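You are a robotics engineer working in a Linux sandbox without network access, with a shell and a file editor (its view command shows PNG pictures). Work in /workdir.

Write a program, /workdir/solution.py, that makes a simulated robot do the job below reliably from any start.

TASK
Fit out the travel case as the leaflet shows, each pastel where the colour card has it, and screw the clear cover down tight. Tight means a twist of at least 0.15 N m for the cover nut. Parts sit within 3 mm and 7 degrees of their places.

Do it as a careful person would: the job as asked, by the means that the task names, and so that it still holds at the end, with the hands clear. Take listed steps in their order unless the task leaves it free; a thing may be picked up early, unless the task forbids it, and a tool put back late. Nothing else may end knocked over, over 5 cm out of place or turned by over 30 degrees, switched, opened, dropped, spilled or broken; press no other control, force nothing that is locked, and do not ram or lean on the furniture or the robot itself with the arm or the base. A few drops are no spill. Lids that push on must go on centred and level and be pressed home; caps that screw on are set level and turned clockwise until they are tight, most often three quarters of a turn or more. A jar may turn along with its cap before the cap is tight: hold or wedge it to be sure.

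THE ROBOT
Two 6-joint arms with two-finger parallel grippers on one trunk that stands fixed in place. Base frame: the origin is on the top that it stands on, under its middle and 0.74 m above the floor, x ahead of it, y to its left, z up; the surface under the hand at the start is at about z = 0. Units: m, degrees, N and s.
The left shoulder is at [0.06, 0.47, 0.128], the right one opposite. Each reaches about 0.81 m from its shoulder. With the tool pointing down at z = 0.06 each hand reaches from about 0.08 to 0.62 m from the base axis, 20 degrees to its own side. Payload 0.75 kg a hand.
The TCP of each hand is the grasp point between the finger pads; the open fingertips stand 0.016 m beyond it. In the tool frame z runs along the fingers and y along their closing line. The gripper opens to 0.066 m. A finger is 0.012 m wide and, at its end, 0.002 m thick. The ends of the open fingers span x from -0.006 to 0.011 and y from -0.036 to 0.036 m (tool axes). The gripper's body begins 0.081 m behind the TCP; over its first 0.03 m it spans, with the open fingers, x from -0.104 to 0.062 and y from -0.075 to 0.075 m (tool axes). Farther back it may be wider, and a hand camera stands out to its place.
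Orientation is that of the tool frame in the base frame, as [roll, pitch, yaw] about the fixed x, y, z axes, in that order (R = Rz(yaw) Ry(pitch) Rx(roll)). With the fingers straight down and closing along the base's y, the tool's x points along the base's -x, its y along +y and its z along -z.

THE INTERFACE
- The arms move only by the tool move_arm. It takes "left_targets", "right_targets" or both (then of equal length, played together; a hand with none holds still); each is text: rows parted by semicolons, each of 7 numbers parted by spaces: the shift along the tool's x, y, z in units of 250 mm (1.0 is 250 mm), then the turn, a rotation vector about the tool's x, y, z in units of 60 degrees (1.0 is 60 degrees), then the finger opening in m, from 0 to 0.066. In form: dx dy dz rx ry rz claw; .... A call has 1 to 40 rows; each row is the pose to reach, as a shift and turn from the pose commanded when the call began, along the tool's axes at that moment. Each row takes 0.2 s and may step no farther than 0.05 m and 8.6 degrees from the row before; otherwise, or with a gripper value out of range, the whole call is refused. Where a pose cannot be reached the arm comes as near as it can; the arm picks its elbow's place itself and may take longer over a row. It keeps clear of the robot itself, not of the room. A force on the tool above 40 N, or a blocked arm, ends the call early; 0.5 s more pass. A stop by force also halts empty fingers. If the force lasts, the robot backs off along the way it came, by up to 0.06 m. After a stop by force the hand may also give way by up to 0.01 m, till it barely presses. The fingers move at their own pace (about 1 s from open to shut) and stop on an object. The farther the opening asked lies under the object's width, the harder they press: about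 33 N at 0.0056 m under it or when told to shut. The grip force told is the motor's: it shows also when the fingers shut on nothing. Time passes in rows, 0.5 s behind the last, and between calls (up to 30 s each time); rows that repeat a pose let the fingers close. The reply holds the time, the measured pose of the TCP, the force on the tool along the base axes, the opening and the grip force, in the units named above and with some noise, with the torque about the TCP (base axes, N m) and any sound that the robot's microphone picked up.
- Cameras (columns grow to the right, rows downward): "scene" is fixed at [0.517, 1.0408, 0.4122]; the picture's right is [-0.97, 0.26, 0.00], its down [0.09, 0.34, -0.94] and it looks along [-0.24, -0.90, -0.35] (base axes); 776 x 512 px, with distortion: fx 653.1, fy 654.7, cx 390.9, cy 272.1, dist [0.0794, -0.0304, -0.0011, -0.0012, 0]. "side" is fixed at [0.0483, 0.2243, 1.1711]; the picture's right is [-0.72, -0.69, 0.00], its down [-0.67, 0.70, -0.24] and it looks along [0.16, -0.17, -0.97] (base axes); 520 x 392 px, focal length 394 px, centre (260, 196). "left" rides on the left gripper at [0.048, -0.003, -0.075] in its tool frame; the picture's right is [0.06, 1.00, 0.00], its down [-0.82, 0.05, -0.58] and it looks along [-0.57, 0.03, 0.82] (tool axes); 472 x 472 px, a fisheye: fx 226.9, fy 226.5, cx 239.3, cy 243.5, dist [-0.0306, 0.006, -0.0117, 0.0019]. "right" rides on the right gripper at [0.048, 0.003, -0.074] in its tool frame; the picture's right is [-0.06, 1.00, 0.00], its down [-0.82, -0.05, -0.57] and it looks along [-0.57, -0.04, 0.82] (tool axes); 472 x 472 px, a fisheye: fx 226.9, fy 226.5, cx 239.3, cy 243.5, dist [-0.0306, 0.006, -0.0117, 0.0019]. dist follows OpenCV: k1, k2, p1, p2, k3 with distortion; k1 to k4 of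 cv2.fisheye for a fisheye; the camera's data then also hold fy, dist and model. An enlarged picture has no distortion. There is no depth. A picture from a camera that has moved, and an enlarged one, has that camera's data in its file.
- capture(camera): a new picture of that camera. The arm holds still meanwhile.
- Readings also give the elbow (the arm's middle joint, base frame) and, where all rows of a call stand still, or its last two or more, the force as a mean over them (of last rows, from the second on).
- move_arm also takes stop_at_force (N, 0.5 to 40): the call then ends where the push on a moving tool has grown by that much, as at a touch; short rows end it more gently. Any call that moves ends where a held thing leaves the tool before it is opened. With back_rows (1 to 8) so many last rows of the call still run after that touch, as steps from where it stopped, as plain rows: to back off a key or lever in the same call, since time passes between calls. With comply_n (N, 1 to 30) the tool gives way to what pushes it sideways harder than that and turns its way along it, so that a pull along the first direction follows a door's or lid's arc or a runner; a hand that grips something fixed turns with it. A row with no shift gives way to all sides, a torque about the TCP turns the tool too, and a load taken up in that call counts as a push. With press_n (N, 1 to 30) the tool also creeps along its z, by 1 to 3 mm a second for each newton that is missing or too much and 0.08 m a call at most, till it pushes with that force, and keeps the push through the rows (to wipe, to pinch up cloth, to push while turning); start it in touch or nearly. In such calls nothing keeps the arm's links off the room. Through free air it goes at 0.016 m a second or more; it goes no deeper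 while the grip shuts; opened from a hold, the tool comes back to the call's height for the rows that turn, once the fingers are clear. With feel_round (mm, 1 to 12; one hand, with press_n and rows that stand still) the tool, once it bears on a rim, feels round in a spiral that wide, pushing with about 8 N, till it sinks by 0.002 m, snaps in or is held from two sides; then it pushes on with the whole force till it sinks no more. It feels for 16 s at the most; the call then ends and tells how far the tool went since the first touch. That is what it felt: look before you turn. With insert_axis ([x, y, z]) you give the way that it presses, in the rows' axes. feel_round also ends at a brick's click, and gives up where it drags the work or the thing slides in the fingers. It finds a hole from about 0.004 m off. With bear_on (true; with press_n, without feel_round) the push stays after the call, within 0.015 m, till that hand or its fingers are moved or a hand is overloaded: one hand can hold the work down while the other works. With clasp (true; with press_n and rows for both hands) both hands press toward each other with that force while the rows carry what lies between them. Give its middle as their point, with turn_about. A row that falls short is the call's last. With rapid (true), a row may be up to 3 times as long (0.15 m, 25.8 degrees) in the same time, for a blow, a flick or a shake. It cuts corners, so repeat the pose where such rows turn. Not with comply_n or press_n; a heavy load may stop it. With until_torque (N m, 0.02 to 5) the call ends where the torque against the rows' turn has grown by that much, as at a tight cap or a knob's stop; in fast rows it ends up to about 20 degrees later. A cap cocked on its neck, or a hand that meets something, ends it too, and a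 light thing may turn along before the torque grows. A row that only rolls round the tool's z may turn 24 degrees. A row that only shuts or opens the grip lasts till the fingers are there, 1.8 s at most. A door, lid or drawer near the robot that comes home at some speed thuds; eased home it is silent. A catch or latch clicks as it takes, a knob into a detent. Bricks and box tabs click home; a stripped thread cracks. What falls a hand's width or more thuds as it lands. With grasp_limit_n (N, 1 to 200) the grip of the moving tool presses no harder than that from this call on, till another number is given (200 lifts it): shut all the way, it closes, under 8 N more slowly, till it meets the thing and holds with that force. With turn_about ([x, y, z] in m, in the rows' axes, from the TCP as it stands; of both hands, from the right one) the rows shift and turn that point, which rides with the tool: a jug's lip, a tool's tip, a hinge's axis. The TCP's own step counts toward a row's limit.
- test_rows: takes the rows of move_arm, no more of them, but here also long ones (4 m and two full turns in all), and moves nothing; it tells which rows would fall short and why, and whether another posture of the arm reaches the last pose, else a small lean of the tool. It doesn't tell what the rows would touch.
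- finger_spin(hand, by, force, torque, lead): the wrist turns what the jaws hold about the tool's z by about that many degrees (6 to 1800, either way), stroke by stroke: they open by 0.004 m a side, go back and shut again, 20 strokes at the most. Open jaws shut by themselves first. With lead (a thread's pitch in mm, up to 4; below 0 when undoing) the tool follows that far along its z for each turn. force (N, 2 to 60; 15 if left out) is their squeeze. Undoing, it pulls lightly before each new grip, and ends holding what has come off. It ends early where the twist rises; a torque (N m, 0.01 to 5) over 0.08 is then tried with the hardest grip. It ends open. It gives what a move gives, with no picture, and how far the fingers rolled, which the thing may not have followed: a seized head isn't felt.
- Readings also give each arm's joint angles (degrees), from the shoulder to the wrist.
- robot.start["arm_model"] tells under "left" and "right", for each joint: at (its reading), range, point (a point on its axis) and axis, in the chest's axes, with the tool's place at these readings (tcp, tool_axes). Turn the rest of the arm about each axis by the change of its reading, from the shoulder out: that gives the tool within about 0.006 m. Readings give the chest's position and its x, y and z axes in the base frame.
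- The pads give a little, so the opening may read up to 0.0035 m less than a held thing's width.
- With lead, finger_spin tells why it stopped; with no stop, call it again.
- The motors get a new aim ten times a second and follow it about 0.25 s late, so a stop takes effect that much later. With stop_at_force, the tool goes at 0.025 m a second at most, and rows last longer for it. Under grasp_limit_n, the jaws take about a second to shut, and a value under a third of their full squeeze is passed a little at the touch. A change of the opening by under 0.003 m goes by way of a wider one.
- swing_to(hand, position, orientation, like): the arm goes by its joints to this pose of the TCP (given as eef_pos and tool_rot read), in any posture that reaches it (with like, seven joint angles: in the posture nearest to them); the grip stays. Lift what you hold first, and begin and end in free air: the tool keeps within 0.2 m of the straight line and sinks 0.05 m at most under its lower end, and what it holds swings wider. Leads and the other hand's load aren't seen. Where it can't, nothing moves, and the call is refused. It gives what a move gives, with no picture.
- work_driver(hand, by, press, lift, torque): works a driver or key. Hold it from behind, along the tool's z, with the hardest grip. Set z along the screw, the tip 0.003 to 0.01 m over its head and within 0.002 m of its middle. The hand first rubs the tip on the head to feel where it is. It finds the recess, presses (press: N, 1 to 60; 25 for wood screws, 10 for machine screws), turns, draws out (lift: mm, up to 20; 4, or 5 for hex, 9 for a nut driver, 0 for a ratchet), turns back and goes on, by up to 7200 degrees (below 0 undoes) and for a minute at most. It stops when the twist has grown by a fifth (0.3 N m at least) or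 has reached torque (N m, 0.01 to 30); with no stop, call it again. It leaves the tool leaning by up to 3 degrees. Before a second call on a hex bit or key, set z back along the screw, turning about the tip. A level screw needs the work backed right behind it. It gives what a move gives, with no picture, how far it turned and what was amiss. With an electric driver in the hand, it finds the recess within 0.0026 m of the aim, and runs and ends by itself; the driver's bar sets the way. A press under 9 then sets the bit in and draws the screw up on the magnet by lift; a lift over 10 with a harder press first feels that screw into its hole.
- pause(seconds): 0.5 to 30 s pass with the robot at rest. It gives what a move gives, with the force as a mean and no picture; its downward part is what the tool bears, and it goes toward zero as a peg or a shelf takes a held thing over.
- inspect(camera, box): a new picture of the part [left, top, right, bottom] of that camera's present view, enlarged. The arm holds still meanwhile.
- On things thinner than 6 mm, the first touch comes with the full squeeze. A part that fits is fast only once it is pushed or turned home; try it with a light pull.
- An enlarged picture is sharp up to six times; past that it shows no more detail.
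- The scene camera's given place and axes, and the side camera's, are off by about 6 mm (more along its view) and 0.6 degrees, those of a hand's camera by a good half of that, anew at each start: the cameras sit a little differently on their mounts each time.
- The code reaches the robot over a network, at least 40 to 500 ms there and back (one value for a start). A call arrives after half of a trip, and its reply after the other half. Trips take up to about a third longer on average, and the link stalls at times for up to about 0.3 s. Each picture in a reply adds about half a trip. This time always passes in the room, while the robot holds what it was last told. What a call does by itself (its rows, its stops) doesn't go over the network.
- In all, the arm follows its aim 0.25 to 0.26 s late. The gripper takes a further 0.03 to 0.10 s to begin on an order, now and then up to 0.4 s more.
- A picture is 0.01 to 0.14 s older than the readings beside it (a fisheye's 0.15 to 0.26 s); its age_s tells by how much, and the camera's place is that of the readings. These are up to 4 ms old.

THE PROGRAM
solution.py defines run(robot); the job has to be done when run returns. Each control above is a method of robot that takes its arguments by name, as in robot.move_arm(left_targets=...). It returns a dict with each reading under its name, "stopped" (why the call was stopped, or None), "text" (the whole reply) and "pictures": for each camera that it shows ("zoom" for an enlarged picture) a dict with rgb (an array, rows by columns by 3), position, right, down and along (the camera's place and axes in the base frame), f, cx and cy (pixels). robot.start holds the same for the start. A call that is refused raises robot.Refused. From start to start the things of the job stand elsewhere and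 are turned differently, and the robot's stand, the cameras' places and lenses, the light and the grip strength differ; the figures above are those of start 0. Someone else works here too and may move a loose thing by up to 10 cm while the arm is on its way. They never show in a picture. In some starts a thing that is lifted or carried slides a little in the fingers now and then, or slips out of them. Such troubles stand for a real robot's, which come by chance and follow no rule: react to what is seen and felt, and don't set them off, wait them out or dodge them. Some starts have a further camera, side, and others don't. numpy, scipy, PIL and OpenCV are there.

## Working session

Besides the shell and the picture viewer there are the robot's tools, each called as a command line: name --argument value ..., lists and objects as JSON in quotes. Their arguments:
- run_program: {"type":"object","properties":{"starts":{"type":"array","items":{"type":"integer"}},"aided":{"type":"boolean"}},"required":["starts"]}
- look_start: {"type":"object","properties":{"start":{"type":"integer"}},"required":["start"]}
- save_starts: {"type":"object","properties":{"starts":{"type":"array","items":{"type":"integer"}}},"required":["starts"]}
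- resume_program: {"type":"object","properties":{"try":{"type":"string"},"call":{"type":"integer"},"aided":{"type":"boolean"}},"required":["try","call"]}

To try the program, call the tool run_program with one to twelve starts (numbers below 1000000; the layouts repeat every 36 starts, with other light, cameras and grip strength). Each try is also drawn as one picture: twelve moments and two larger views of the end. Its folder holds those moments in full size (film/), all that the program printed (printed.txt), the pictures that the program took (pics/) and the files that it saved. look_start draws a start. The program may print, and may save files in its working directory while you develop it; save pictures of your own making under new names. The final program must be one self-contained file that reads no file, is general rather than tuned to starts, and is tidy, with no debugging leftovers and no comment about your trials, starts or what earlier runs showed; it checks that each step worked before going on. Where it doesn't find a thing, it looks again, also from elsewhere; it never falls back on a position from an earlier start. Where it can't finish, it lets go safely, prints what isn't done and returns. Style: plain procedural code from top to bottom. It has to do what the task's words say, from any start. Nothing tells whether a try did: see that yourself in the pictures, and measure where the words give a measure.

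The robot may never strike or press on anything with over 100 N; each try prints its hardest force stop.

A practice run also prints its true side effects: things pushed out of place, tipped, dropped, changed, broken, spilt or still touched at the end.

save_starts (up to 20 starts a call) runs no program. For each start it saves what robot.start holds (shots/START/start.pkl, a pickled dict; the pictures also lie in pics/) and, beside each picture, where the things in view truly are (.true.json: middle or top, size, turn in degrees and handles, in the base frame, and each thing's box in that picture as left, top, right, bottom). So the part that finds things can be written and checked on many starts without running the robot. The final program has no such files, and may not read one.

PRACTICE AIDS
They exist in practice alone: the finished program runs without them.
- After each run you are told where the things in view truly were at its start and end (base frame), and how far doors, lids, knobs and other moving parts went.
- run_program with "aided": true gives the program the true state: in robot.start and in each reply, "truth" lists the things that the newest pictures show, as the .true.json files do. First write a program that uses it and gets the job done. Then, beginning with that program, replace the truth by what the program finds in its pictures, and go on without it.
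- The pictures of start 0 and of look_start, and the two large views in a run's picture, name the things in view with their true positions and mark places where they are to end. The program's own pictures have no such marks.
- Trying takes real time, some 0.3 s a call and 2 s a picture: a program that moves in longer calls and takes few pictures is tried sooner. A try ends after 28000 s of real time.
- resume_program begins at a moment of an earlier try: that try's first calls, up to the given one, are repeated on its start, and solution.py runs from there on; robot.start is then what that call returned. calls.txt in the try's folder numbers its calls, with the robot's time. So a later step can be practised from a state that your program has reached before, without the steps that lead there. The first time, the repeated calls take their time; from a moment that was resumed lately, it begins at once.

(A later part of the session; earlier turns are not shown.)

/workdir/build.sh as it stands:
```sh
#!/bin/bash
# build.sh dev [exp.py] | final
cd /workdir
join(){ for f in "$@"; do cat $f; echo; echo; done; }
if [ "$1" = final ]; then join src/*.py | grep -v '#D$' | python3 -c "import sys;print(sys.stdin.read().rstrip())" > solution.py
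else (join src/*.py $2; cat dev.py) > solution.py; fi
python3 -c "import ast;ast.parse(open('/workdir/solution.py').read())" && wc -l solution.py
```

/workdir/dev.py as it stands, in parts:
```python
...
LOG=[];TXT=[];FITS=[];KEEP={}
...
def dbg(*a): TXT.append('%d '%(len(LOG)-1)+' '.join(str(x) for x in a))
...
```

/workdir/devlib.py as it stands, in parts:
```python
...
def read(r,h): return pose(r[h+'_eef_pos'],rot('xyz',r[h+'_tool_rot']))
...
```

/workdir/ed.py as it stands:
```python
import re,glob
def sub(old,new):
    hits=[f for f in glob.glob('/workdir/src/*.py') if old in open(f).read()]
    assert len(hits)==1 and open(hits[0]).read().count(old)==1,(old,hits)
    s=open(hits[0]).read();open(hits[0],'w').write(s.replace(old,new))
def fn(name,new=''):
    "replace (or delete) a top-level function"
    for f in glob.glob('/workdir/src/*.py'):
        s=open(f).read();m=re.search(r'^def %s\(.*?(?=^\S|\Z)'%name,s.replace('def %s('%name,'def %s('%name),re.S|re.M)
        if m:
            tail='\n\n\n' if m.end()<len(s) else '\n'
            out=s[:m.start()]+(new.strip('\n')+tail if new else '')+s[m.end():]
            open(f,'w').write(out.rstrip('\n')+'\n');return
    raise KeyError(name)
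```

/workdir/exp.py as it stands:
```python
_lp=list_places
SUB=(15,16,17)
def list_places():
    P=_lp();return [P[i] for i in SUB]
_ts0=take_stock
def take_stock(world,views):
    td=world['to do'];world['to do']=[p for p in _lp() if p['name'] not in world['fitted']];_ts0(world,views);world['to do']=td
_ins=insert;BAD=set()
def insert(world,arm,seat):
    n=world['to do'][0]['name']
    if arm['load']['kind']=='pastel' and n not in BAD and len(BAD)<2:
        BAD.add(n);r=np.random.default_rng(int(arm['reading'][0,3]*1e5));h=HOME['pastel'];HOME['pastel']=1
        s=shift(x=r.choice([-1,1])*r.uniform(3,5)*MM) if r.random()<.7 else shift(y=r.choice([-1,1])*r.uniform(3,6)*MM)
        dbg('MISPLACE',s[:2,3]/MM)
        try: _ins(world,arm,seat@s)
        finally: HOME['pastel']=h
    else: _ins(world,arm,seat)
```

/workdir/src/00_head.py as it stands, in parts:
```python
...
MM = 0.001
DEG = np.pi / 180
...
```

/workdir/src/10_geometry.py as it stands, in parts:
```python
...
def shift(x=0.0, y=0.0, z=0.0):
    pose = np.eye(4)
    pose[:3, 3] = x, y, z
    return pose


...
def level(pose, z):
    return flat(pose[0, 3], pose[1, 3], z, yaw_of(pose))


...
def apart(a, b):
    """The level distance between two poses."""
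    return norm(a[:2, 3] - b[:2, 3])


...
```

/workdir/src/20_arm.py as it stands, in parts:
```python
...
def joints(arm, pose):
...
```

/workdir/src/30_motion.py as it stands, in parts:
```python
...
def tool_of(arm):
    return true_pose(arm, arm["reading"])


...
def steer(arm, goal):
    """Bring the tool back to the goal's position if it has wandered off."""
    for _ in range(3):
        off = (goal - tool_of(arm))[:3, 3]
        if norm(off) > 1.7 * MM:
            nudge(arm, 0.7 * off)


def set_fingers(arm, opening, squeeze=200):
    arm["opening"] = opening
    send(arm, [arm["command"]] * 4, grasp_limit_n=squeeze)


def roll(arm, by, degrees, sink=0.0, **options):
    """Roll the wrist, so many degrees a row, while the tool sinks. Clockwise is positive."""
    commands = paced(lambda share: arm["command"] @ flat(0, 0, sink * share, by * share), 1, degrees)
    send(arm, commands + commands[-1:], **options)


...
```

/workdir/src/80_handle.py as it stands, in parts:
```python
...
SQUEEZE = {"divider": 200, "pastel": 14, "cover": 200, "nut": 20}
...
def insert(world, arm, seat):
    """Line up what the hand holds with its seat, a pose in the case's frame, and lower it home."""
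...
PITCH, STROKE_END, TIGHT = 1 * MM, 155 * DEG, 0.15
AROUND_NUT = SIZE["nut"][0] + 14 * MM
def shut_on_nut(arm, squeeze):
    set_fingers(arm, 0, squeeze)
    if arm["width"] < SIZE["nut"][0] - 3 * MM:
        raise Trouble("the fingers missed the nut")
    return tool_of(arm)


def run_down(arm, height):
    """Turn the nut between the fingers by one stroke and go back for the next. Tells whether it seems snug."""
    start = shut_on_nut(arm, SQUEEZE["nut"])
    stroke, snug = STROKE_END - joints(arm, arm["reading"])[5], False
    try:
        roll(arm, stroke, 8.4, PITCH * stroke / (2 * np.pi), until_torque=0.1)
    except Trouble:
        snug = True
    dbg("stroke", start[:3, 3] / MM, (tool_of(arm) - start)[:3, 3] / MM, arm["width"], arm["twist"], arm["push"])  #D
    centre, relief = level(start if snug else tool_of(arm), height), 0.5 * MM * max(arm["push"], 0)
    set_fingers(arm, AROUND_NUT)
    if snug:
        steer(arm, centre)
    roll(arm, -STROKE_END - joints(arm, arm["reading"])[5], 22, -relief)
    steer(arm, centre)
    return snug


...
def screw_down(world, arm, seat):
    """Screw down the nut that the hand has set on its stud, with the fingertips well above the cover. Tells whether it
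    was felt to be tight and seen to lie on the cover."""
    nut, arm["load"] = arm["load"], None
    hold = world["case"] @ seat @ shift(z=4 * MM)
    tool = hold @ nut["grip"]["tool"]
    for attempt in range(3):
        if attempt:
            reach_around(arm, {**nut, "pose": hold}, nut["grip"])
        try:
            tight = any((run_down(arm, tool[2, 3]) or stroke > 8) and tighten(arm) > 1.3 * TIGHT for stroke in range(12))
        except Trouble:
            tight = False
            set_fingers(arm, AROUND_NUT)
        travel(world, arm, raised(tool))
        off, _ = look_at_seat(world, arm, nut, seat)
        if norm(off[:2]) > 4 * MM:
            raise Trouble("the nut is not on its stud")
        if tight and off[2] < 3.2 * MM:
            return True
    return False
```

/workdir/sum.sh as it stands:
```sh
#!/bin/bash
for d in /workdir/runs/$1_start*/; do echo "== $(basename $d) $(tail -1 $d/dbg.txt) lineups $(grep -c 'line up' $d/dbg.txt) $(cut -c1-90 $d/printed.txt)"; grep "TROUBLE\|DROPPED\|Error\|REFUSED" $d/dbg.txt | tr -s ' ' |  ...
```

```bash
cd /workdir && cat > t23.py <<'EOF'
import sys,pickle,glob,numpy as np
from scipy.spatial.transform import Rotation as R
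np.set_printoptions(precision=1,suppress=True,linewidth=200)
for d in sorted(glob.glob(f'/workdir/runs/{sys.argv[1]}_start*/')):
    L=pickle.load(open(d+'log.pkl','rb'));T=open(d+'dbg.txt').read().split('\n');print(d[-8:])
    rows=[];
    for t in T:
        w=t.split()
        if len(w)<2: continue
        if w[1]=='LEFT' and w[2]=='nut': rows=[]
        if w[1] in('stroke','TWISTS'):
            i=int(w[0]);h='left' if 'left_targets' in L[i][1] else 'right'
            P=lambda j:np.array(L[j][2][h+'_eef_pos'])[:2]*1e3;A=lambda j:R.from_euler('xyz',L[j][2][h+'_tool_rot'],degrees=True).as_matrix()[:2,:2]
            if w[1]=='stroke':
                if not L[i][2]['stopped']: rows.append(P(i))
                continue
            j=i
            while 'grasp_limit_n' not in L[j][1]: j-=1
            c=np.median(rows,0)
            print('  ',h,'nut in tool at shut',(c-P(j))@A(j),'at end',(c-P(i))@A(i),'n',i-j,'peak',round(max(L[k][2][h+'_torque'][2] for k in range(j+1,i+1))-.06,2))
EOF
python3 t23.py 028
```

```text
start19/
   left nut in tool at shut [-1.9 -0.1] at end [-4.6 -0. ] n 10 peak 0.23
   left nut in tool at shut [-1.  -0.3] at end [-2.6 -0.1] n 5 peak 0.29
   right nut in tool at shut [-1.5  0.3] at end [-3.6  0.1] n 7 peak 0.26
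   right nut in tool at shut [-3.2  0.8] at end [-5.6  1.1] n 6 peak 0.29
   right nut in tool at shut [1.4 1.3] at end [-0.5  1.3] n 7 peak 0.36
start20/
   left nut in tool at shut [-1.1  0.2] at end [-3.   0.2] n 10 peak 0.27
   left nut in tool at shut [0.3 0.2] at end [-2.5 -0.5] n 6 peak 0.33
   left nut in tool at shut [1.  0.5] at end [-1.4  0.7] n 5 peak 0.27
   left nut in tool at shut [0.8 0.3] at end [ 2.5 -0.3] n 10 peak 0.2
   right nut in tool at shut [-0.7 -0.4] at end [-1.9 -1.6] n 10 peak 0.22
   right nut in tool at shut [-2.4 -1.1] at end [-5.6 -0.9] n 6 peak 0.19
   right nut in tool at shut [-0.8 -0.2] at end [-3.4  0.4] n 5 peak 0.26
   right nut in tool at shut [0.7 0.3] at end [-1.9  0.6] n 5 peak 0.26
start23/
   left nut in tool at shut [ 2.3 -0.6] at end [-1.4 -2.2] n 6 peak 0.29
   left nut in tool at shut [ 4.  -1.8] at end [ 5.6 -3. ] n 6 peak 0.26
   left nut in tool at shut [ 0.1 -1.6] at end [-3.  -1.8] n 5 peak 0.25
   left nut in tool at shut [-0.3 -1.3] at end [-2.  -1.1] n 4 peak 0.31
   right nut in tool at shut [2.7 0.4] at end [-0.9 -1. ] n 9 peak 0.29
   right nut in tool at shut [ 1.9 -1.2] at end [-2.2 -1.3] n 6 peak 0.26
   right nut in tool at shut [ 0.3 -2. ] at end [-3.1 -1.6] n 6 peak 0.28
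   right nut in tool at shut [-2.2 -1.8] at end [-5.3 -1.4] n 5 peak 0.22
start25/
   left nut in tool at shut [ 0.5 -2.4] at end [-0.8 -2.3] n 10 peak 0.26
   left nut in tool at shut [-2.2 -0.2] at end [-5.1  0.6] n 7 peak 0.25
   left nut in tool at shut [-1.6  0.6] at end [-4.1  1.2] n 6 peak 0.25
   left nut in tool at shut [-0.5  2.2] at end [-2.6  2.4] n 6 peak 0.25
   left nut in tool at shut [0.1 1.7] at end [0.3 1.7] n 1 peak 0.11
start30/
   left nut in tool at shut [-2.  -0.9] at end [-4.6 -0.9] n 4 peak 0.17
   left nut in tool at shut [-3.9 -0.9] at end [-6.6 -0.5] n 4 peak 0.12
   left nut in tool at shut [-2.2 -1.1] at end [-5.5 -1.2] n 5 peak 0.16
   left nut in tool at shut [-3.1 -0.7] at end [-6.  -0.8] n 5 peak 0.13
   left nut in tool at shut [-3.5 -0.7] at end [-6.  -0.8] n 3 peak 0.11
   left nut in tool at shut [-2.1 -0.2] at end [-4.6 -0. ] n 6 peak 0.19
   left nut in tool at shut [-0.4 -0.6] at end [-3.2 -1.2] n 6 peak 0.24
   left nut in tool at shut [-2.6 -0.7] at end [-5.3 -0.8] n 4 peak 0.15
   left nut in tool at shut [ 0.6 -1.2] at end [-2.5 -1.1] n 5 peak 0.29
   left nut in tool at shut [-0.8  0.2] at end [-3.4  0.6] n 7 peak 0.26
   right nut in tool at shut [ 0.6 -0.1] at end [-2.9 -0.3] n 7 peak 0.2
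   right nut in tool at shut [ 0.8 -0. ] at end [-1.8 -0. ] n 4 peak 0.22
   right nut in tool at shut [ 1.3 -0.3] at end [ 1.4 -0.3] n 10 peak 0.19
   right nut in tool at shut [1.1 1.1] at end [-0.3  1.7] n 10 peak 0.29
```

```bash
cd /workdir && cat > /tmp/e.py <<'EOF'
import sys; sys.path.insert(0,'/workdir')
from ed import *
fn('run_down')
fn('tighten','''
def tighten(arm, centre):
    """Turn a snug nut on in small steps, held hard on the middle of the pads, well past the twist that is asked, as the
    readings are rough. Gives the twist, beyond the wrist's own friction, that it bore in three readings."""
    idle, twists = [], [0, 0]
    for _ in range(4):
        steer(arm, shift(*-2.8 * MM * tool_of(arm)[:3, 0]) @ centre)
        for _ in range(2):
            roll(arm, 4 * DEG, 5)
            idle.append(arm["twist"])
        start = shut_on_nut(arm, 200)
        for _ in range(10):
            roll(arm, 4 * DEG, 5)
            twists.append(arm["twist"])
            borne = sorted(twists)[-3] - np.mean(idle)
            if borne > 1.7 * TIGHT or apart(tool_of(arm), start) > 3 * MM:
                break
        dbg("TWISTS", LOG[-1][2][arm["name"] + "_grasp_force"], round(borne, 2), round(tool_of(arm)[2, 3] / MM, 1), (inv(tool_of(arm)) @ centre)[:2, 3] / MM, round(np.mean(idle), 2), np.array(twists[-1 - _:]) - np.mean(idle))  #D
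        set_fingers(arm, AROUND_NUT)
        if not 0.6 * TIGHT < borne < 1.7 * TIGHT:
            break
    return borne


def turn_home(arm, centre):
    """Turn the nut between the fingers down, stroke by stroke, and tighten it once it seems snug. Tells whether it got tight."""
    for stroke in range(12):
        shut_on_nut(arm, SQUEEZE["nut"])
        by = STROKE_END - joints(arm, arm["reading"])[5]
        try:
            roll(arm, by, 8.4, PITCH * by / (2 * np.pi), until_torque=0.1)
            centre, snug = level(tool_of(arm), centre[2, 3]), stroke > 8
        except Trouble:
            snug = True
        dbg("stroke", tool_of(arm)[:3, 3] / MM, arm["width"], arm["twist"], arm["push"])  #D
        relief = 0.5 * MM * max(arm["push"], 0)
        set_fingers(arm, AROUND_NUT)
        if snug:
            steer(arm, centre)
        roll(arm, -STROKE_END - joints(arm, arm["reading"])[5], 22, -relief)
        if snug and tighten(arm, centre) > 1.3 * TIGHT:
            return True
        steer(arm, centre)
    return False
''')
sub('any((run_down(arm, tool[2, 3]) or stroke > 8) and tighten(arm) > 1.3 * TIGHT for stroke in range(12))','turn_home(arm, level(tool_of(arm), tool[2, 3]))')
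sub('norm(off) > 1.7 * MM','norm(off) > 1.5 * MM')
EOF
python3 /tmp/e.py; ./build.sh dev; rm -rf old/src_run029; cp -r src old/src_run029; rm -rf runs/01[0-9]_start*/pics runs/02[0-4]_start*/pics; du -sh runs
```

```text
1555 solution.py
13G	runs
```

run_program --starts '[36,37,38,39,40,41,42,43,44,46,48,49]'

```text
start 36: the program ran to its end; ended at 1719 s after 924 calls; force stops 0; side effects: none; picture: runs/029_start36/film.png
truly, at the start (base frame, m): case divider middle [0.196, 0.1, 0.015], turned 0.0 degrees; case divider middle [0.23, 0.1, 0.015], turned 0.0 degrees; case divider middle [0.264, 0.1, 0.015], turned 0.0 degrees; yellow half stick middle [0.561, 0.019, 0.008], turned 74.0 degrees; orange half stick middle [0.168, -0.309, 0.008], turned -111.0 degrees; red half stick middle [0.49, -0.203, 0.008], turned -102.0 degrees; pink half stick middle [0.494, -0.292, 0.008], turned -10.0 degrees; purple half stick middle [0.143, 0.161, 0.008], turned 84.0 degrees; blue half stick middle [0.325, -0.266, 0.012], turned -77.0 degrees; teal half stick middle [0.496, -0.099, 0.008], turned -132.0 degrees; green half stick middle [0.398, -0.412, 0.008], turned 96.0 degrees; brown half stick middle [0.132, -0.104, 0.008], turned 31.0 degrees; white half stick middle [0.243, -0.042, 0.008], turned 174.0 degrees; grey half stick middle [0.397, -0.294, 0.012], turned 73.0 degrees; black half stick middle [0.182, -0.178, 0.008], turned 30.0 degrees; clear case cover middle [0.293, 0.459, 0.011], turned -86.0 degrees
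truly, at the end (base frame, m): case divider middle [0.384, 0.035, 0.018], turned 90.0 degrees; case divider middle [0.385, 0.101, 0.018], turned 90.0 degrees; case divider middle [0.385, 0.167, 0.018], turned 90.0 degrees; yellow half stick middle [0.419, 0.2, 0.018], turned 90.0 degrees; orange half stick middle [0.385, 0.2, 0.018], turned -90.0 degrees; red half stick middle [0.351, 0.2, 0.018], turned -90.0 degrees; pink half stick middle [0.419, 0.133, 0.018], turned -90.0 degrees; purple half stick middle [0.385, 0.133, 0.018], turned 90.0 degrees; blue half stick middle [0.35, 0.134, 0.018], turned -90.0 degrees; teal half stick middle [0.419, 0.069, 0.018], turned -90.0 degrees; green half stick middle [0.385, 0.069, 0.018], turned -90.0 degrees; brown half stick middle [0.351, 0.069, 0.018], turned 90.0 degrees; white half stick middle [0.418, 0.001, 0.018], turned 90.0 degrees; grey half stick middle [0.385, 0.003, 0.018], turned 90.0 degrees; black half stick middle [0.35, 0.002, 0.018], turned 90.0 degrees; clear case cover middle [0.385, 0.1, 0.041], turned -91.0 degrees

start 37: the program ran to its end; ended at 2062 s after 1147 calls; force stops 0; side effects: none; picture: runs/029_start37/film.png
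truly, at the start (base frame, m): case divider middle [0.196, 0.1, 0.015], turned 0.0 degrees; case divider middle [0.23, 0.1, 0.015], turned 0.0 degrees; case divider middle [0.264, 0.1, 0.015], turned 0.0 degrees; yellow half stick middle [0.554, 0.063, 0.008], turned -18.0 degrees; orange half stick middle [0.284, -0.237, 0.012], turned -151.0 degrees; red half stick middle [0.246, -0.044, 0.008], turned 144.0 degrees; pink half stick middle [0.606, -0.328, 0.008], turned -151.0 degrees; purple half stick middle [0.102, -0.026, 0.008], turned -166.0 degrees; blue half stick middle [0.175, -0.269, 0.008], turned -122.0 degrees; teal half stick middle [0.325, -0.44, 0.008], turned -154.0 degrees; green half stick middle [0.184, -0.002, 0.008], turned 83.0 degrees; brown half stick middle [0.394, -0.123, 0.012], turned 98.0 degrees; white half stick middle [0.501, -0.237, 0.008], turned 37.0 degrees; grey half stick middle [0.402, -0.419, 0.008], turned -173.0 degrees; black half stick middle [0.296, -0.162, 0.012], turned 175.0 degrees; clear case cover middle [0.342, 0.371, 0.011], turned 0.0 degrees
truly, at the end (base frame, m): case divider middle [0.385, 0.034, 0.018], turned 90.0 degrees; case divider middle [0.386, 0.1, 0.018], turned 90.0 degrees; case divider middle [0.386, 0.166, 0.018], turned 90.0 degrees; yellow half stick middle [0.419, 0.199, 0.018], turned 90.0 degrees; orange half stick middle [0.386, 0.199, 0.018], turned -90.0 degrees; red half stick middle [0.351, 0.199, 0.018], turned 90.0 degrees; pink half stick middle [0.42, 0.132, 0.018], turned -91.0 degrees; purple half stick middle [0.386, 0.133, 0.018], turned 90.0 degrees; blue half stick middle [0.352, 0.133, 0.018], turned -89.0 degrees; teal half stick middle [0.419, 0.067, 0.018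], turned -90.0 degrees; green half stick middle [0.386, 0.067, 0.018], turned 90.0 degrees; brown half stick middle [0.351, 0.069, 0.018], turned 90.0 degrees; white half stick middle [0.418, 0.002, 0.018], turned 90.0 degrees; grey half stick middle [0.385, 0.003, 0.018], turned -90.0 degrees; black half stick middle [0.351, 0.003, 0.018], turned -90.0 degrees; clear case cover middle [0.384, 0.1, 0.041], turned 90.0 degrees

start 38: the program ran to its end; ended at 1871 s after 961 calls; force stops 0; side effects: none; picture: runs/029_start38/film.png
truly, at the start (base frame, m): case divider middle [0.196, 0.0, 0.015], turned 0.0 degrees; case divider middle [0.23, 0.0, 0.015], turned 0.0 degrees; case divider middle [0.264, 0.0, 0.015], turned 0.0 degrees; yellow half stick middle [0.492, -0.309, 0.008], turned 21.0 degrees; orange half stick middle [0.311, -0.373, 0.012], turned 59.0 degrees; red half stick middle [0.126, -0.102, 0.008], turned 1.0 degrees; pink half stick middle [0.353, -0.494, 0.008], turned 165.0 degrees; purple half stick middle [0.261, -0.304, 0.012], turned 171.0 degrees; blue half stick middle [0.109, -0.266, 0.008], turned -2.0 degrees; teal half stick middle [0.274, -0.218, 0.012], turned 115.0 degrees; green half stick middle [0.335, -0.202, 0.012], turned -180.0 degrees; brown half stick middle [0.216, -0.492, 0.008], turned 133.0 degrees; white half stick middle [0.068, -0.097, 0.008], turned 120.0 degrees; grey half stick middle [0.563, -0.45, 0.008], turned 123.0 degrees; black half stick middle [0.492, -0.244, 0.008], turned -44.0 degrees; clear case cover middle [0.326, 0.388, 0.011], turned -169.0 degrees
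truly, at the end (base frame, m): case divider middle [0.385, -0.066, 0.018], turned -90.0 degrees; case divider middle [0.385, 0.0, 0.018], turned -90.0 degrees; case divider middle [0.386, 0.066, 0.018], turned 90.0 degrees; yellow half stick middle [0.421, 0.098, 0.018], turned 90.0 degrees; orange half stick middle [0.385, 0.099, 0.018], turned -91.0 degrees; red half stick middle [0.351, 0.099, 0.018], turned -91.0 degrees; pink half stick middle [0.42, 0.033, 0.018], turned -90.0 degrees; purple half stick middle [0.386, 0.034, 0.018], turned -90.0 degrees; blue half stick middle [0.351, 0.033, 0.018], turned 90.0 degrees; teal half stick middle [0.419, -0.033, 0.018], turned 90.0 degrees; green half stick middle [0.385, -0.034, 0.018], turned -90.0 degrees; brown half stick middle [0.352, -0.032, 0.018], turned 90.0 degrees; white half stick middle [0.419, -0.099, 0.018], turned -91.0 degrees; grey half stick middle [0.385, -0.099, 0.018], turned -91.0 degrees; black half stick middle [0.351, -0.099, 0.018], turned 90.0 degrees; clear case cover middle [0.385, 0.0, 0.041], turned -90.0 degrees

start 39: the program ran to its end; ended at 1779 s after 851 calls; force stops 0; side effects: none; picture: runs/029_start39/film.png
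truly, at the start (base frame, m): case divider middle [0.196, 0.1, 0.015], turned 0.0 degrees; case divider middle [0.23, 0.1, 0.015], turned 0.0 degrees; case divider middle [0.264, 0.1, 0.015], turned 0.0 degrees; yellow half stick middle [0.075, 0.166, 0.008], turned 163.0 degrees; orange half stick middle [0.453, -0.349, 0.008], turned -164.0 degrees; red half stick middle [0.51, -0.299, 0.008], turned -4.0 degrees; pink half stick middle [0.124, 0.022, 0.008], turned 42.0 degrees; purple half stick middle [0.375, -0.293, 0.012], turned -42.0 degrees; blue half stick middle [0.505, -0.18, 0.008], turned 88.0 degrees; teal half stick middle [0.468, -0.092, 0.008], turned -31.0 degrees; green half stick middle [0.403, -0.41, 0.008], turned 121.0 degrees; brown half stick middle [0.302, -0.139, 0.012], turned -68.0 degrees; white half stick middle [0.091, -0.111, 0.008], turned -177.0 degrees; grey half stick middle [0.182, -0.249, 0.008], turned -58.0 degrees; black half stick middle [0.407, -0.192, 0.012], turned -152.0 degrees; clear case cover middle [0.299, 0.473, 0.011], turned 177.0 degrees
truly, at the end (base frame, m): case divider middle [0.384, 0.033, 0.018], turned 90.0 degrees; case divider middle [0.384, 0.098, 0.018], turned 90.0 degrees; case divider middle [0.384, 0.165, 0.018], turned 90.0 degrees; yellow half stick middle [0.419, 0.197, 0.018], turned 90.0 degrees; orange half stick middle [0.384, 0.198, 0.018], turned -90.0 degrees; red half stick middle [0.35, 0.199, 0.018], turned 90.0 degrees; pink half stick middle [0.418, 0.131, 0.018], turned -90.0 degrees; purple half stick middle [0.385, 0.131, 0.018], turned -91.0 degrees; blue half stick middle [0.351, 0.131, 0.018], turned 90.0 degrees; teal half stick middle [0.417, 0.066, 0.018],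 turned 90.0 degrees; green half stick middle [0.383, 0.066, 0.018], turned 89.0 degrees; brown half stick middle [0.35, 0.066, 0.018], turned -90.0 degrees; white half stick middle [0.419, 0.001, 0.018], turned 90.0 degrees; grey half stick middle [0.384, 0.0, 0.018], turned -90.0 degrees; black half stick middle [0.349, -0.001, 0.018], turned -90.0 degrees; clear case cover middle [0.384, 0.098, 0.041], turned 90.0 degrees

start 40: the program ran to its end; ended at 2293 s after 1050 calls; force stops 0; side effects: none; picture: runs/029_start40/film.png
truly, at the start (base frame, m): case divider middle [0.146, 0.15, 0.015], turned 0.0 degrees; case divider middle [0.18, 0.15, 0.015], turned 0.0 degrees; case divider middle [0.214, 0.15, 0.015], turned 0.0 degrees; yellow half stick middle [0.14, 0.048, 0.008], turned 91.0 degrees; orange half stick middle [0.436, -0.124, 0.008], turned 1.0 degrees; red half stick middle [0.213, -0.188, 0.012], turned 85.0 degrees; pink half stick middle [0.086, -0.164, 0.008], turned 136.0 degrees; purple half stick middle [0.074, 0.033, 0.008], turned 79.0 degrees; blue half stick middle [0.588, -0.254, 0.008], turned 130.0 degrees; teal half stick middle [0.346, -0.027, 0.008], turned 0.0 degrees; green half stick middle [-0.005, 0.1, 0.008], turned -74.0 degrees; brown half stick middle [0.236, -0.353, 0.008], turned -47.0 degrees; white half stick middle [0.366, -0.348, 0.008], turned 175.0 degrees; grey half stick middle [0.173, -0.165, 0.008], turned -89.0 degrees; black half stick middle [0.221, -0.118, 0.012], turned 142.0 degrees; clear case cover middle [0.276, 0.482, 0.011], turned -2.0 degrees
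truly, at the end (base frame, m): case divider middle [0.335, 0.085, 0.018], turned 90.0 degrees; case divider middle [0.336, 0.151, 0.018], turned 90.0 degrees; case divider middle [0.336, 0.217, 0.018], turned 90.0 degrees; yellow half stick middle [0.37, 0.249, 0.018], turned 90.0 degrees; orange half stick middle [0.336, 0.249, 0.018], turned 90.0 degrees; red half stick middle [0.302, 0.249, 0.018], turned 90.0 degrees; pink half stick middle [0.37, 0.183, 0.018], turned 90.0 degrees; purple half stick middle [0.336, 0.183, 0.018], turned 90.0 degrees; blue half stick middle [0.302, 0.183, 0.018], turned 90.0 degrees; teal half stick middle [0.369, 0.118, 0.018], turned 90.0 degrees; green half stick middle [0.335, 0.118, 0.018], turned 90.0 degrees; brown half stick middle [0.302, 0.118, 0.018], turned -89.0 degrees; white half stick middle [0.37, 0.052, 0.018], turned -91.0 degrees; grey half stick middle [0.336, 0.051, 0.018], turned -90.0 degrees; black half stick middle [0.301, 0.052, 0.018], turned 90.0 degrees; clear case cover middle [0.336, 0.151, 0.041], turned -90.0 degrees

start 41: the program ran to its end; ended at 1844 s after 1010 calls; force stops 0; side effects: none; picture: runs/029_start41/film.png
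truly, at the start (base frame, m): case divider middle [0.196, 0.1, 0.015], turned 0.0 degrees; case divider middle [0.23, 0.1, 0.015], turned 0.0 degrees; case divider middle [0.264, 0.1, 0.015], turned 0.0 degrees; yellow half stick middle [0.176, -0.198, 0.008], turned -147.0 degrees; orange half stick middle [0.443, -0.42, 0.008], turned -119.0 degrees; red half stick middle [0.108, 0.051, 0.008], turned 124.0 degrees; pink half stick middle [0.357, -0.366, 0.008], turned 165.0 degrees; purple half stick middle [0.278, -0.406, 0.008], turned 72.0 degrees; blue half stick middle [0.303, -0.191, 0.012], turned -50.0 degrees; teal half stick middle [0.506, -0.064, 0.008], turned -15.0 degrees; green half stick middle [0.203, -0.333, 0.008], turned -83.0 degrees; brown half stick middle [0.523, -0.117, 0.008], turned -65.0 degrees; white half stick middle [0.114, -0.012, 0.008], turned -96.0 degrees; grey half stick middle [0.498, -0.311, 0.008], turned -150.0 degrees; black half stick middle [0.44, -0.139, 0.012], turned 96.0 degrees; clear case cover middle [0.344, 0.398, 0.011], turned 0.0 degrees
truly, at the end (base frame, m): case divider middle [0.386, 0.035, 0.018], turned 90.0 degrees; case divider middle [0.386, 0.101, 0.018], turned 90.0 degrees; case divider middle [0.386, 0.167, 0.018], turned 90.0 degrees; yellow half stick middle [0.421, 0.199, 0.018], turned -90.0 degrees; orange half stick middle [0.387, 0.199, 0.018], turned -90.0 degrees; red half stick middle [0.353, 0.2, 0.018], turned 90.0 degrees; pink half stick middle [0.421, 0.133, 0.018], turned 90.0 degrees; purple half stick middle [0.387, 0.133, 0.018], turned 90.0 degrees; blue half stick middle [0.352, 0.133, 0.018], turned -90.0 degrees; teal half stick middle [0.421, 0.069, 0.018],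 turned 90.0 degrees; green half stick middle [0.386, 0.068, 0.018], turned 90.0 degrees; brown half stick middle [0.353, 0.068, 0.018], turned -90.0 degrees; white half stick middle [0.42, 0.001, 0.018], turned -90.0 degrees; grey half stick middle [0.387, 0.003, 0.018], turned -91.0 degrees; black half stick middle [0.353, 0.002, 0.018], turned 90.0 degrees; clear case cover middle [0.386, 0.102, 0.041], turned 90.0 degrees

start 42: the program ran to its end; ended at 1725 s after 931 calls; force stops 0; side effects: none; picture: runs/029_start42/film.png
truly, at the start (base frame, m): case divider middle [0.196, 0.0, 0.015], turned 0.0 degrees; case divider middle [0.23, 0.0, 0.015], turned 0.0 degrees; case divider middle [0.264, 0.0, 0.015], turned 0.0 degrees; yellow half stick middle [0.425, -0.325, 0.012], turned -77.0 degrees; orange half stick middle [0.421, -0.524, 0.008], turned -35.0 degrees; red half stick middle [0.204, -0.145, 0.008], turned 17.0 degrees; pink half stick middle [0.512, -0.176, 0.008], turned 42.0 degrees; purple half stick middle [0.358, -0.404, 0.012], turned -105.0 degrees; blue half stick middle [0.526, -0.254, 0.008], turned -90.0 degrees; teal half stick middle [0.539, -0.465, 0.008], turned 98.0 degrees; green half stick middle [0.501, -0.351, 0.008], turned 111.0 degrees; brown half stick middle [0.174, -0.204, 0.008], turned 93.0 degrees; white half stick middle [0.381, -0.249, 0.012], turned -88.0 degrees; grey half stick middle [0.371, -0.312, 0.012], turned -74.0 degrees; black half stick middle [0.264, -0.404, 0.012], turned 80.0 degrees; clear case cover middle [0.268, 0.294, 0.011], turned 168.0 degrees
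truly, at the end (base frame, m): case divider middle [0.385, -0.065, 0.018], turned -90.0 degrees; case divider middle [0.385, 0.001, 0.018], turned 89.0 degrees; case divider middle [0.386, 0.066, 0.018], turned 90.0 degrees; yellow half stick middle [0.42, 0.099, 0.018], turned -90.0 degrees; orange half stick middle [0.386, 0.1, 0.018], turned -91.0 degrees; red half stick middle [0.352, 0.101, 0.018], turned -90.0 degrees; pink half stick middle [0.42, 0.034, 0.018], turned 90.0 degrees; purple half stick middle [0.385, 0.033, 0.018], turned -90.0 degrees; blue half stick middle [0.351, 0.033, 0.018], turned -90.0 degrees; teal half stick middle [0.419, -0.033, 0.018], turned -90.0 degrees; green half stick middle [0.385, -0.032, 0.018], turned -90.0 degrees; brown half stick middle [0.351, -0.031, 0.018], turned 90.0 degrees; white half stick middle [0.419, -0.098, 0.018], turned -91.0 degrees; grey half stick middle [0.385, -0.098, 0.018], turned -90.0 degrees; black half stick middle [0.351, -0.099, 0.018], turned 89.0 degrees; clear case cover middle [0.385, 0.0, 0.041], turned -91.0 degrees

start 43: the program ran to its end; ended at 1822 s after 871 calls; force stops 0; side effects: none; picture: runs/029_start43/film.png
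truly, at the start (base frame, m): case divider middle [0.196, 0.1, 0.015], turned 0.0 degrees; case divider middle [0.23, 0.1, 0.015], turned 0.0 degrees; case divider middle [0.264, 0.1, 0.015], turned 0.0 degrees; yellow half stick middle [0.276, -0.214, 0.012], turned -25.0 degrees; orange half stick middle [0.429, -0.399, 0.008], turned -158.0 degrees; red half stick middle [0.26, -0.396, 0.008], turned 71.0 degrees; pink half stick middle [0.549, -0.072, 0.008], turned 123.0 degrees; purple half stick middle [0.191, -0.026, 0.008], turned 55.0 degrees; blue half stick middle [0.103, -0.083, 0.008], turned 169.0 degrees; teal half stick middle [0.347, -0.2, 0.012], turned -178.0 degrees; green half stick middle [0.174, -0.106, 0.008], turned -102.0 degrees; brown half stick middle [0.096, -0.214, 0.008], turned 137.0 degrees; white half stick middle [0.465, -0.098, 0.008], turned -113.0 degrees; grey half stick middle [0.145, 0.254, 0.008], turned -156.0 degrees; black half stick middle [0.54, -0.305, 0.008], turned -167.0 degrees; clear case cover middle [0.31, 0.458, 0.011], turned 119.0 degrees
truly, at the end (base frame, m): case divider middle [0.384, 0.035, 0.018], turned 90.0 degrees; case divider middle [0.385, 0.1, 0.018], turned 90.0 degrees; case divider middle [0.385, 0.166, 0.018], turned 90.0 degrees; yellow half stick middle [0.42, 0.199, 0.018], turned -90.0 degrees; orange half stick middle [0.386, 0.2, 0.018], turned -90.0 degrees; red half stick middle [0.352, 0.2, 0.018], turned 89.0 degrees; pink half stick middle [0.42, 0.132, 0.018], turned 89.0 degrees; purple half stick middle [0.386, 0.133, 0.018], turned 89.0 degrees; blue half stick middle [0.351, 0.133, 0.018], turned 90.0 degrees; teal half stick middle [0.419, 0.068, 0.018], turned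 89.0 degrees; green half stick middle [0.384, 0.069, 0.018], turned -91.0 degrees; brown half stick middle [0.351, 0.069, 0.018], turned -90.0 degrees; white half stick middle [0.418, 0.002, 0.018], turned -90.0 degrees; grey half stick middle [0.383, 0.003, 0.018], turned -90.0 degrees; black half stick middle [0.35, 0.003, 0.018], turned -91.0 degrees; clear case cover middle [0.386, 0.101, 0.041], turned 89.0 degrees

start 44: the program ran to its end; ended at 1829 s after 891 calls; force stops 0; side effects: none; picture: runs/029_start44/film.png
truly, at the start (base frame, m): case divider middle [0.196, 0.1, 0.015], turned 0.0 degrees; case divider middle [0.23, 0.1, 0.015], turned 0.0 degrees; case divider middle [0.264, 0.1, 0.015], turned 0.0 degrees; yellow half stick middle [0.132, 0.04, 0.008], turned 37.0 degrees; orange half stick middle [0.49, -0.242, 0.008], turned -64.0 degrees; red half stick middle [0.418, -0.147, 0.012], turned -158.0 degrees; pink half stick middle [0.188, -0.292, 0.008], turned -164.0 degrees; purple half stick middle [0.157, -0.098, 0.008], turned 176.0 degrees; blue half stick middle [0.5, -0.344, 0.008], turned -67.0 degrees; teal half stick middle [0.377, -0.413, 0.008], turned -57.0 degrees; green half stick middle [0.225, -0.024, 0.008], turned 45.0 degrees; brown half stick middle [0.515, -0.051, 0.008], turned 131.0 degrees; white half stick middle [0.322, -0.122, 0.012], turned -39.0 degrees; grey half stick middle [0.509, -0.132, 0.008], turned 152.0 degrees; black half stick middle [0.153, -0.212, 0.008], turned -23.0 degrees; clear case cover middle [0.373, 0.46, 0.011], turned 114.0 degrees
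truly, at the end (base frame, m): case divider middle [0.384, 0.033, 0.018], turned 90.0 degrees; case divider middle [0.385, 0.099, 0.018], turned 90.0 degrees; case divider middle [0.385, 0.165, 0.018], turned 90.0 degrees; yellow half stick middle [0.419, 0.198, 0.018], turned -90.0 degrees; orange half stick middle [0.385, 0.198, 0.018], turned -90.0 degrees; red half stick middle [0.351, 0.198, 0.018], turned -90.0 degrees; pink half stick middle [0.42, 0.131, 0.018], turned -90.0 degrees; purple half stick middle [0.385, 0.133, 0.018], turned 90.0 degrees; blue half stick middle [0.351, 0.132, 0.018], turned -90.0 degrees; teal half stick middle [0.418, 0.065, 0.018], turned -90.0 degrees; green half stick middle [0.385, 0.066, 0.018], turned 90.0 degrees; brown half stick middle [0.351, 0.065, 0.018], turned 89.0 degrees; white half stick middle [0.418, -0.001, 0.018], turned -90.0 degrees; grey half stick middle [0.383, 0.0, 0.018], turned -90.0 degrees; black half stick middle [0.35, 0.001, 0.018], turned -91.0 degrees; clear case cover middle [0.385, 0.099, 0.041], turned 90.0 degrees

start 46: the program ran to its end; ended at 2062 s after 968 calls; force stops 0; side effects: none; picture: runs/029_start46/film.png
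truly, at the start (base frame, m): case divider middle [0.146, 0.1, 0.015], turned 0.0 degrees; case divider middle [0.18, 0.1, 0.015], turned 0.0 degrees; case divider middle [0.214, 0.1, 0.015], turned 0.0 degrees; yellow half stick middle [0.028, -0.135, 0.008], turned -8.0 degrees; orange half stick middle [0.462, -0.126, 0.008], turned 67.0 degrees; red half stick middle [0.417, -0.319, 0.008], turned 110.0 degrees; pink half stick middle [0.246, -0.127, 0.012], turned -92.0 degrees; purple half stick middle [0.286, -0.306, 0.012], turned 92.0 degrees; blue half stick middle [0.309, -0.124, 0.012], turned 84.0 degrees; teal half stick middle [0.242, -0.194, 0.012], turned 3.0 degrees; green half stick middle [0.105, -0.282, 0.008], turned 18.0 degrees; brown half stick middle [0.456, -0.05, 0.008], turned 58.0 degrees; white half stick middle [0.186, -0.059, 0.008], turned 6.0 degrees; grey half stick middle [0.084, 0.075, 0.008], turned 71.0 degrees; black half stick middle [0.153, -0.128, 0.008], turned 46.0 degrees; clear case cover middle [0.24, 0.473, 0.011], turned -110.0 degrees
truly, at the end (base frame, m): case divider middle [0.334, 0.033, 0.018], turned 90.0 degrees; case divider middle [0.334, 0.099, 0.018], turned 90.0 degrees; case divider middle [0.334, 0.165, 0.018], turned 90.0 degrees; yellow half stick middle [0.368, 0.197, 0.018], turned -90.0 degrees; orange half stick middle [0.334, 0.198, 0.018], turned 90.0 degrees; red half stick middle [0.301, 0.197, 0.018], turned 90.0 degrees; pink half stick middle [0.369, 0.131, 0.018], turned -90.0 degrees; purple half stick middle [0.334, 0.132, 0.018], turned -90.0 degrees; blue half stick middle [0.299, 0.133, 0.018], turned 90.0 degrees; teal half stick middle [0.368, 0.066, 0.018], turned 90.0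 degrees; green half stick middle [0.334, 0.067, 0.018], turned -90.0 degrees; brown half stick middle [0.3, 0.066, 0.018], turned 89.0 degrees; white half stick middle [0.367, 0.0, 0.018], turned 90.0 degrees; grey half stick middle [0.334, -0.001, 0.018], turned 91.0 degrees; black half stick middle [0.3, 0.0, 0.018], turned 90.0 degrees; clear case cover middle [0.334, 0.099, 0.041], turned -90.0 degrees

start 48: the program ran to its end; ended at 1733 s after 936 calls; force stops 0; side effects: none; picture: runs/029_start48/film.png
truly, at the start (base frame, m): case divider middle [0.196, 0.1, 0.015], turned 0.0 degrees; case divider middle [0.23, 0.1, 0.015], turned 0.0 degrees; case divider middle [0.264, 0.1, 0.015], turned 0.0 degrees; yellow half stick middle [0.135, -0.235, 0.008], turned -141.0 degrees; orange half stick middle [0.215, -0.246, 0.008], turned 78.0 degrees; red half stick middle [0.104, -0.038, 0.008], turned -58.0 degrees; pink half stick middle [0.481, -0.248, 0.008], turned -28.0 degrees; purple half stick middle [0.208, -0.089, 0.008], turned -169.0 degrees; blue half stick middle [0.47, -0.327, 0.008], turned 41.0 degrees; teal half stick middle [0.194, -0.376, 0.008], turned 49.0 degrees; green half stick middle [0.31, -0.378, 0.008], turned 105.0 degrees; brown half stick middle [0.128, 0.065, 0.008], turned -73.0 degrees; white half stick middle [0.394, -0.407, 0.008], turned -66.0 degrees; grey half stick middle [0.486, -0.183, 0.008], turned -50.0 degrees; black half stick middle [0.137, -0.13, 0.008], turned 96.0 degrees; clear case cover middle [0.292, 0.37, 0.011], turned -175.0 degrees
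truly, at the end (base frame, m): case divider middle [0.384, 0.035, 0.018], turned 90.0 degrees; case divider middle [0.385, 0.101, 0.018], turned 90.0 degrees; case divider middle [0.385, 0.167, 0.018], turned 90.0 degrees; yellow half stick middle [0.42, 0.2, 0.018], turned -90.0 degrees; orange half stick middle [0.386, 0.2, 0.018], turned 90.0 degrees; red half stick middle [0.352, 0.199, 0.018], turned -91.0 degrees; pink half stick middle [0.419, 0.133, 0.018], turned -90.0 degrees; purple half stick middle [0.386, 0.133, 0.018], turned -90.0 degrees; blue half stick middle [0.352, 0.133, 0.018], turned 89.0 degrees; teal half stick middle [0.418, 0.067, 0.018], turned 90.0 degrees; green half stick middle [0.384, 0.068, 0.018], turned -90.0 degrees; brown half stick middle [0.351, 0.067, 0.018], turned -90.0 degrees; white half stick middle [0.419, 0.001, 0.018], turned -90.0 degrees; grey half stick middle [0.384, 0.002, 0.018], turned 90.0 degrees; black half stick middle [0.35, 0.002, 0.018], turned 89.0 degrees; clear case cover middle [0.385, 0.101, 0.041], turned -90.0 degrees

start 49: the program ran to its end; ended at 1886 s after 907 calls; force stops 0; side effects: none; picture: runs/029_start49/film.png
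truly, at the start (base frame, m): case divider middle [0.196, 0.1, 0.015], turned 0.0 degrees; case divider middle [0.23, 0.1, 0.015], turned 0.0 degrees; case divider middle [0.264, 0.1, 0.015], turned 0.0 degrees; yellow half stick middle [0.492, -0.248, 0.008], turned -100.0 degrees; orange half stick middle [0.207, -0.149, 0.008], turned -14.0 degrees; red half stick middle [0.505, 0.025, 0.008], turned -157.0 degrees; pink half stick middle [0.335, -0.131, 0.012], turned 163.0 degrees; purple half stick middle [0.156, -0.349, 0.008], turned -156.0 degrees; blue half stick middle [0.493, -0.131, 0.008], turned -104.0 degrees; teal half stick middle [0.504, -0.392, 0.008], turned -8.0 degrees; green half stick middle [0.413, -0.305, 0.012], turned 156.0 degrees; brown half stick middle [0.434, -0.382, 0.008], turned -83.0 degrees; white half stick middle [0.099, -0.038, 0.008], turned 121.0 degrees; grey half stick middle [0.129, -0.119, 0.008], turned -28.0 degrees; black half stick middle [0.322, -0.413, 0.008], turned -11.0 degrees; clear case cover middle [0.371, 0.482, 0.011], turned -100.0 degrees
truly, at the end (base frame, m): case divider middle [0.384, 0.035, 0.018], turned 90.0 degrees; case divider middle [0.384, 0.101, 0.018], turned 90.0 degrees; case divider middle [0.384, 0.167, 0.018], turned 90.0 degrees; yellow half stick middle [0.418, 0.199, 0.018], turned -90.0 degrees; orange half stick middle [0.384, 0.2, 0.018], turned -90.0 degrees; red half stick middle [0.35, 0.2, 0.018], turned -90.0 degrees; pink half stick middle [0.418, 0.134, 0.018], turned 90.0 degrees; purple half stick middle [0.384, 0.134, 0.018], turned -90.0 degrees; blue half stick middle [0.35, 0.134, 0.018], turned -90.0 degrees; teal half stick middle [0.418, 0.068, 0.018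], turned 90.0 degrees; green half stick middle [0.384, 0.069, 0.018], turned 90.0 degrees; brown half stick middle [0.351, 0.069, 0.018], turned -90.0 degrees; white half stick middle [0.418, 0.003, 0.018], turned 89.0 degrees; grey half stick middle [0.384, 0.002, 0.018], turned -90.0 degrees; black half stick middle [0.35, 0.002, 0.018], turned 89.0 degrees; clear case cover middle [0.384, 0.102, 0.041], turned -90.0 degrees
```

```bash
cd /workdir; ./sum.sh 029; for d in runs/029_start*; do echo $(basename $d) strokes $(grep -c stroke $d/dbg.txt) $(grep "TWISTS\|SEAT nut" $d/dbg.txt | tr -d '[]' | awk '$2=="TWISTS"{g=$3;b=$4;n++} $2=="SEAT"{printf "| grip %s bouts %d borne %s z %s ", g,n,b,$7;n=0}'); done; grep -h SOUND runs/029_start*/dbg.txt | cut -d' ' -f2- | cut -c1-60 | sort | uniq -c | head
```

```text
== 029_start36 924 real time 2143 cpu 78 lineups 18 
424 TROUBLE the pastel is not where it was
== 029_start37 1147 real time 2353 cpu 99 lineups 21 
258 TROUBLE the pastel is not where it was
294 TROUBLE the pastel is not where it was
330 TROUBLE the pastel is not where it was
364 TROUBLE it is nowhere in sight
== 029_start38 961 real time 2225 cpu 68 lineups 18 
== 029_start39 851 real time 2148 cpu 69 lineups 18 
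== 029_start40 1050 real time 2414 cpu 92 lineups 18 
502 TROUBLE there is no clear way
557 TROUBLE there is no clear way
== 029_start41 1010 real time 2164 cpu 77 lineups 22 
86 TROUBLE not seated
683 TROUBLE not seated
== 029_start42 931 real time 2077 cpu 83 lineups 18 
170 TROUBLE the pastel is not where it was
511 TROUBLE the pastel slipped out of the fingers
511 DROPPED [ 266.47 -399.38 60.81] [ 264.91 -399.6 2.35] 0.0203
651 TROUBLE the cover slipped out of the fingers
651 DROPPED [301.32 277.09 66.2 ] [302.79 275.25 0.41] 0.0062
653 TROUBLE stopped in row 1 (left hand): the held thing left the tool; the commanded pose is now the measured
== 029_start43 871 real time 2080 cpu 69 lineups 18 
== 029_start44 891 real time 2214 cpu 75 lineups 18 
438 TROUBLE the pastel is not where it was
== 029_start46 968 real time 2309 cpu 79 lineups 20 
212 TROUBLE the fingers missed the pastel
== 029_start48 936 real time 2134 cpu 77 lineups 20 
275 TROUBLE the pastel is not where it was
== 029_start49 907 real time 2154 cpu 72 lineups 18 
029_start36 strokes 16 | grip 33.3 bouts 2 borne 0.31 z 0.52 | grip 32.6 bouts 1 borne 0.26 z 0.43
029_start37 strokes 16 | grip 22.4 bouts 4 borne 0.24 z 1.26 | grip 22.0 bouts 4 borne 0.2 z 0.83
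029_start38 strokes 17 | grip 20.0 bouts 4 borne 0.25 z 0.79 | grip 20.0 bouts 8 borne 0.2 z 1.01
029_start39 strokes 16 | grip 32.4 bouts 2 borne 0.26 z 0.13 | grip 33.1 bouts 1 borne 0.3 z 0.36
029_start40 strokes 16 | grip 33.0 bouts 3 borne 0.27 z 0.44 | grip 32.6 bouts 1 borne 0.29 z 1.7
029_start41 strokes 16 | grip 33.1 bouts 2 borne 0.27 z 1.58 | grip 32.6 bouts 1 borne 0.26 z 0.41
029_start42 strokes 16 | grip 31.0 bouts 1 borne 0.26 z 0.65 | grip 30.9 bouts 2 borne 0.26 z 0.6
029_start43 strokes 16 | grip 33.2 bouts 3 borne 0.26 z 1.62 | grip 33.1 bouts 1 borne 0.26 z 0.35
029_start44 strokes 16 | grip 33.2 bouts 2 borne 0.29 z 0.87 | grip 33.4 bouts 1 borne 0.26 z 1.45
029_start46 strokes 17 | grip 23.3 bouts 4 borne 0.26 z 1.52 | grip 22.8 bouts 3 borne 0.26 z 0.36
029_start48 strokes 16 | grip 30.5 bouts 2 borne 0.27 z 0.68 | grip 31.2 bouts 1 borne 0.28 z 0.43
029_start49 strokes 16 | grip 29.7 bouts 3 borne 0.27 z 0.77 | grip 29.9 bouts 1 borne 0.26 z 0.56
```

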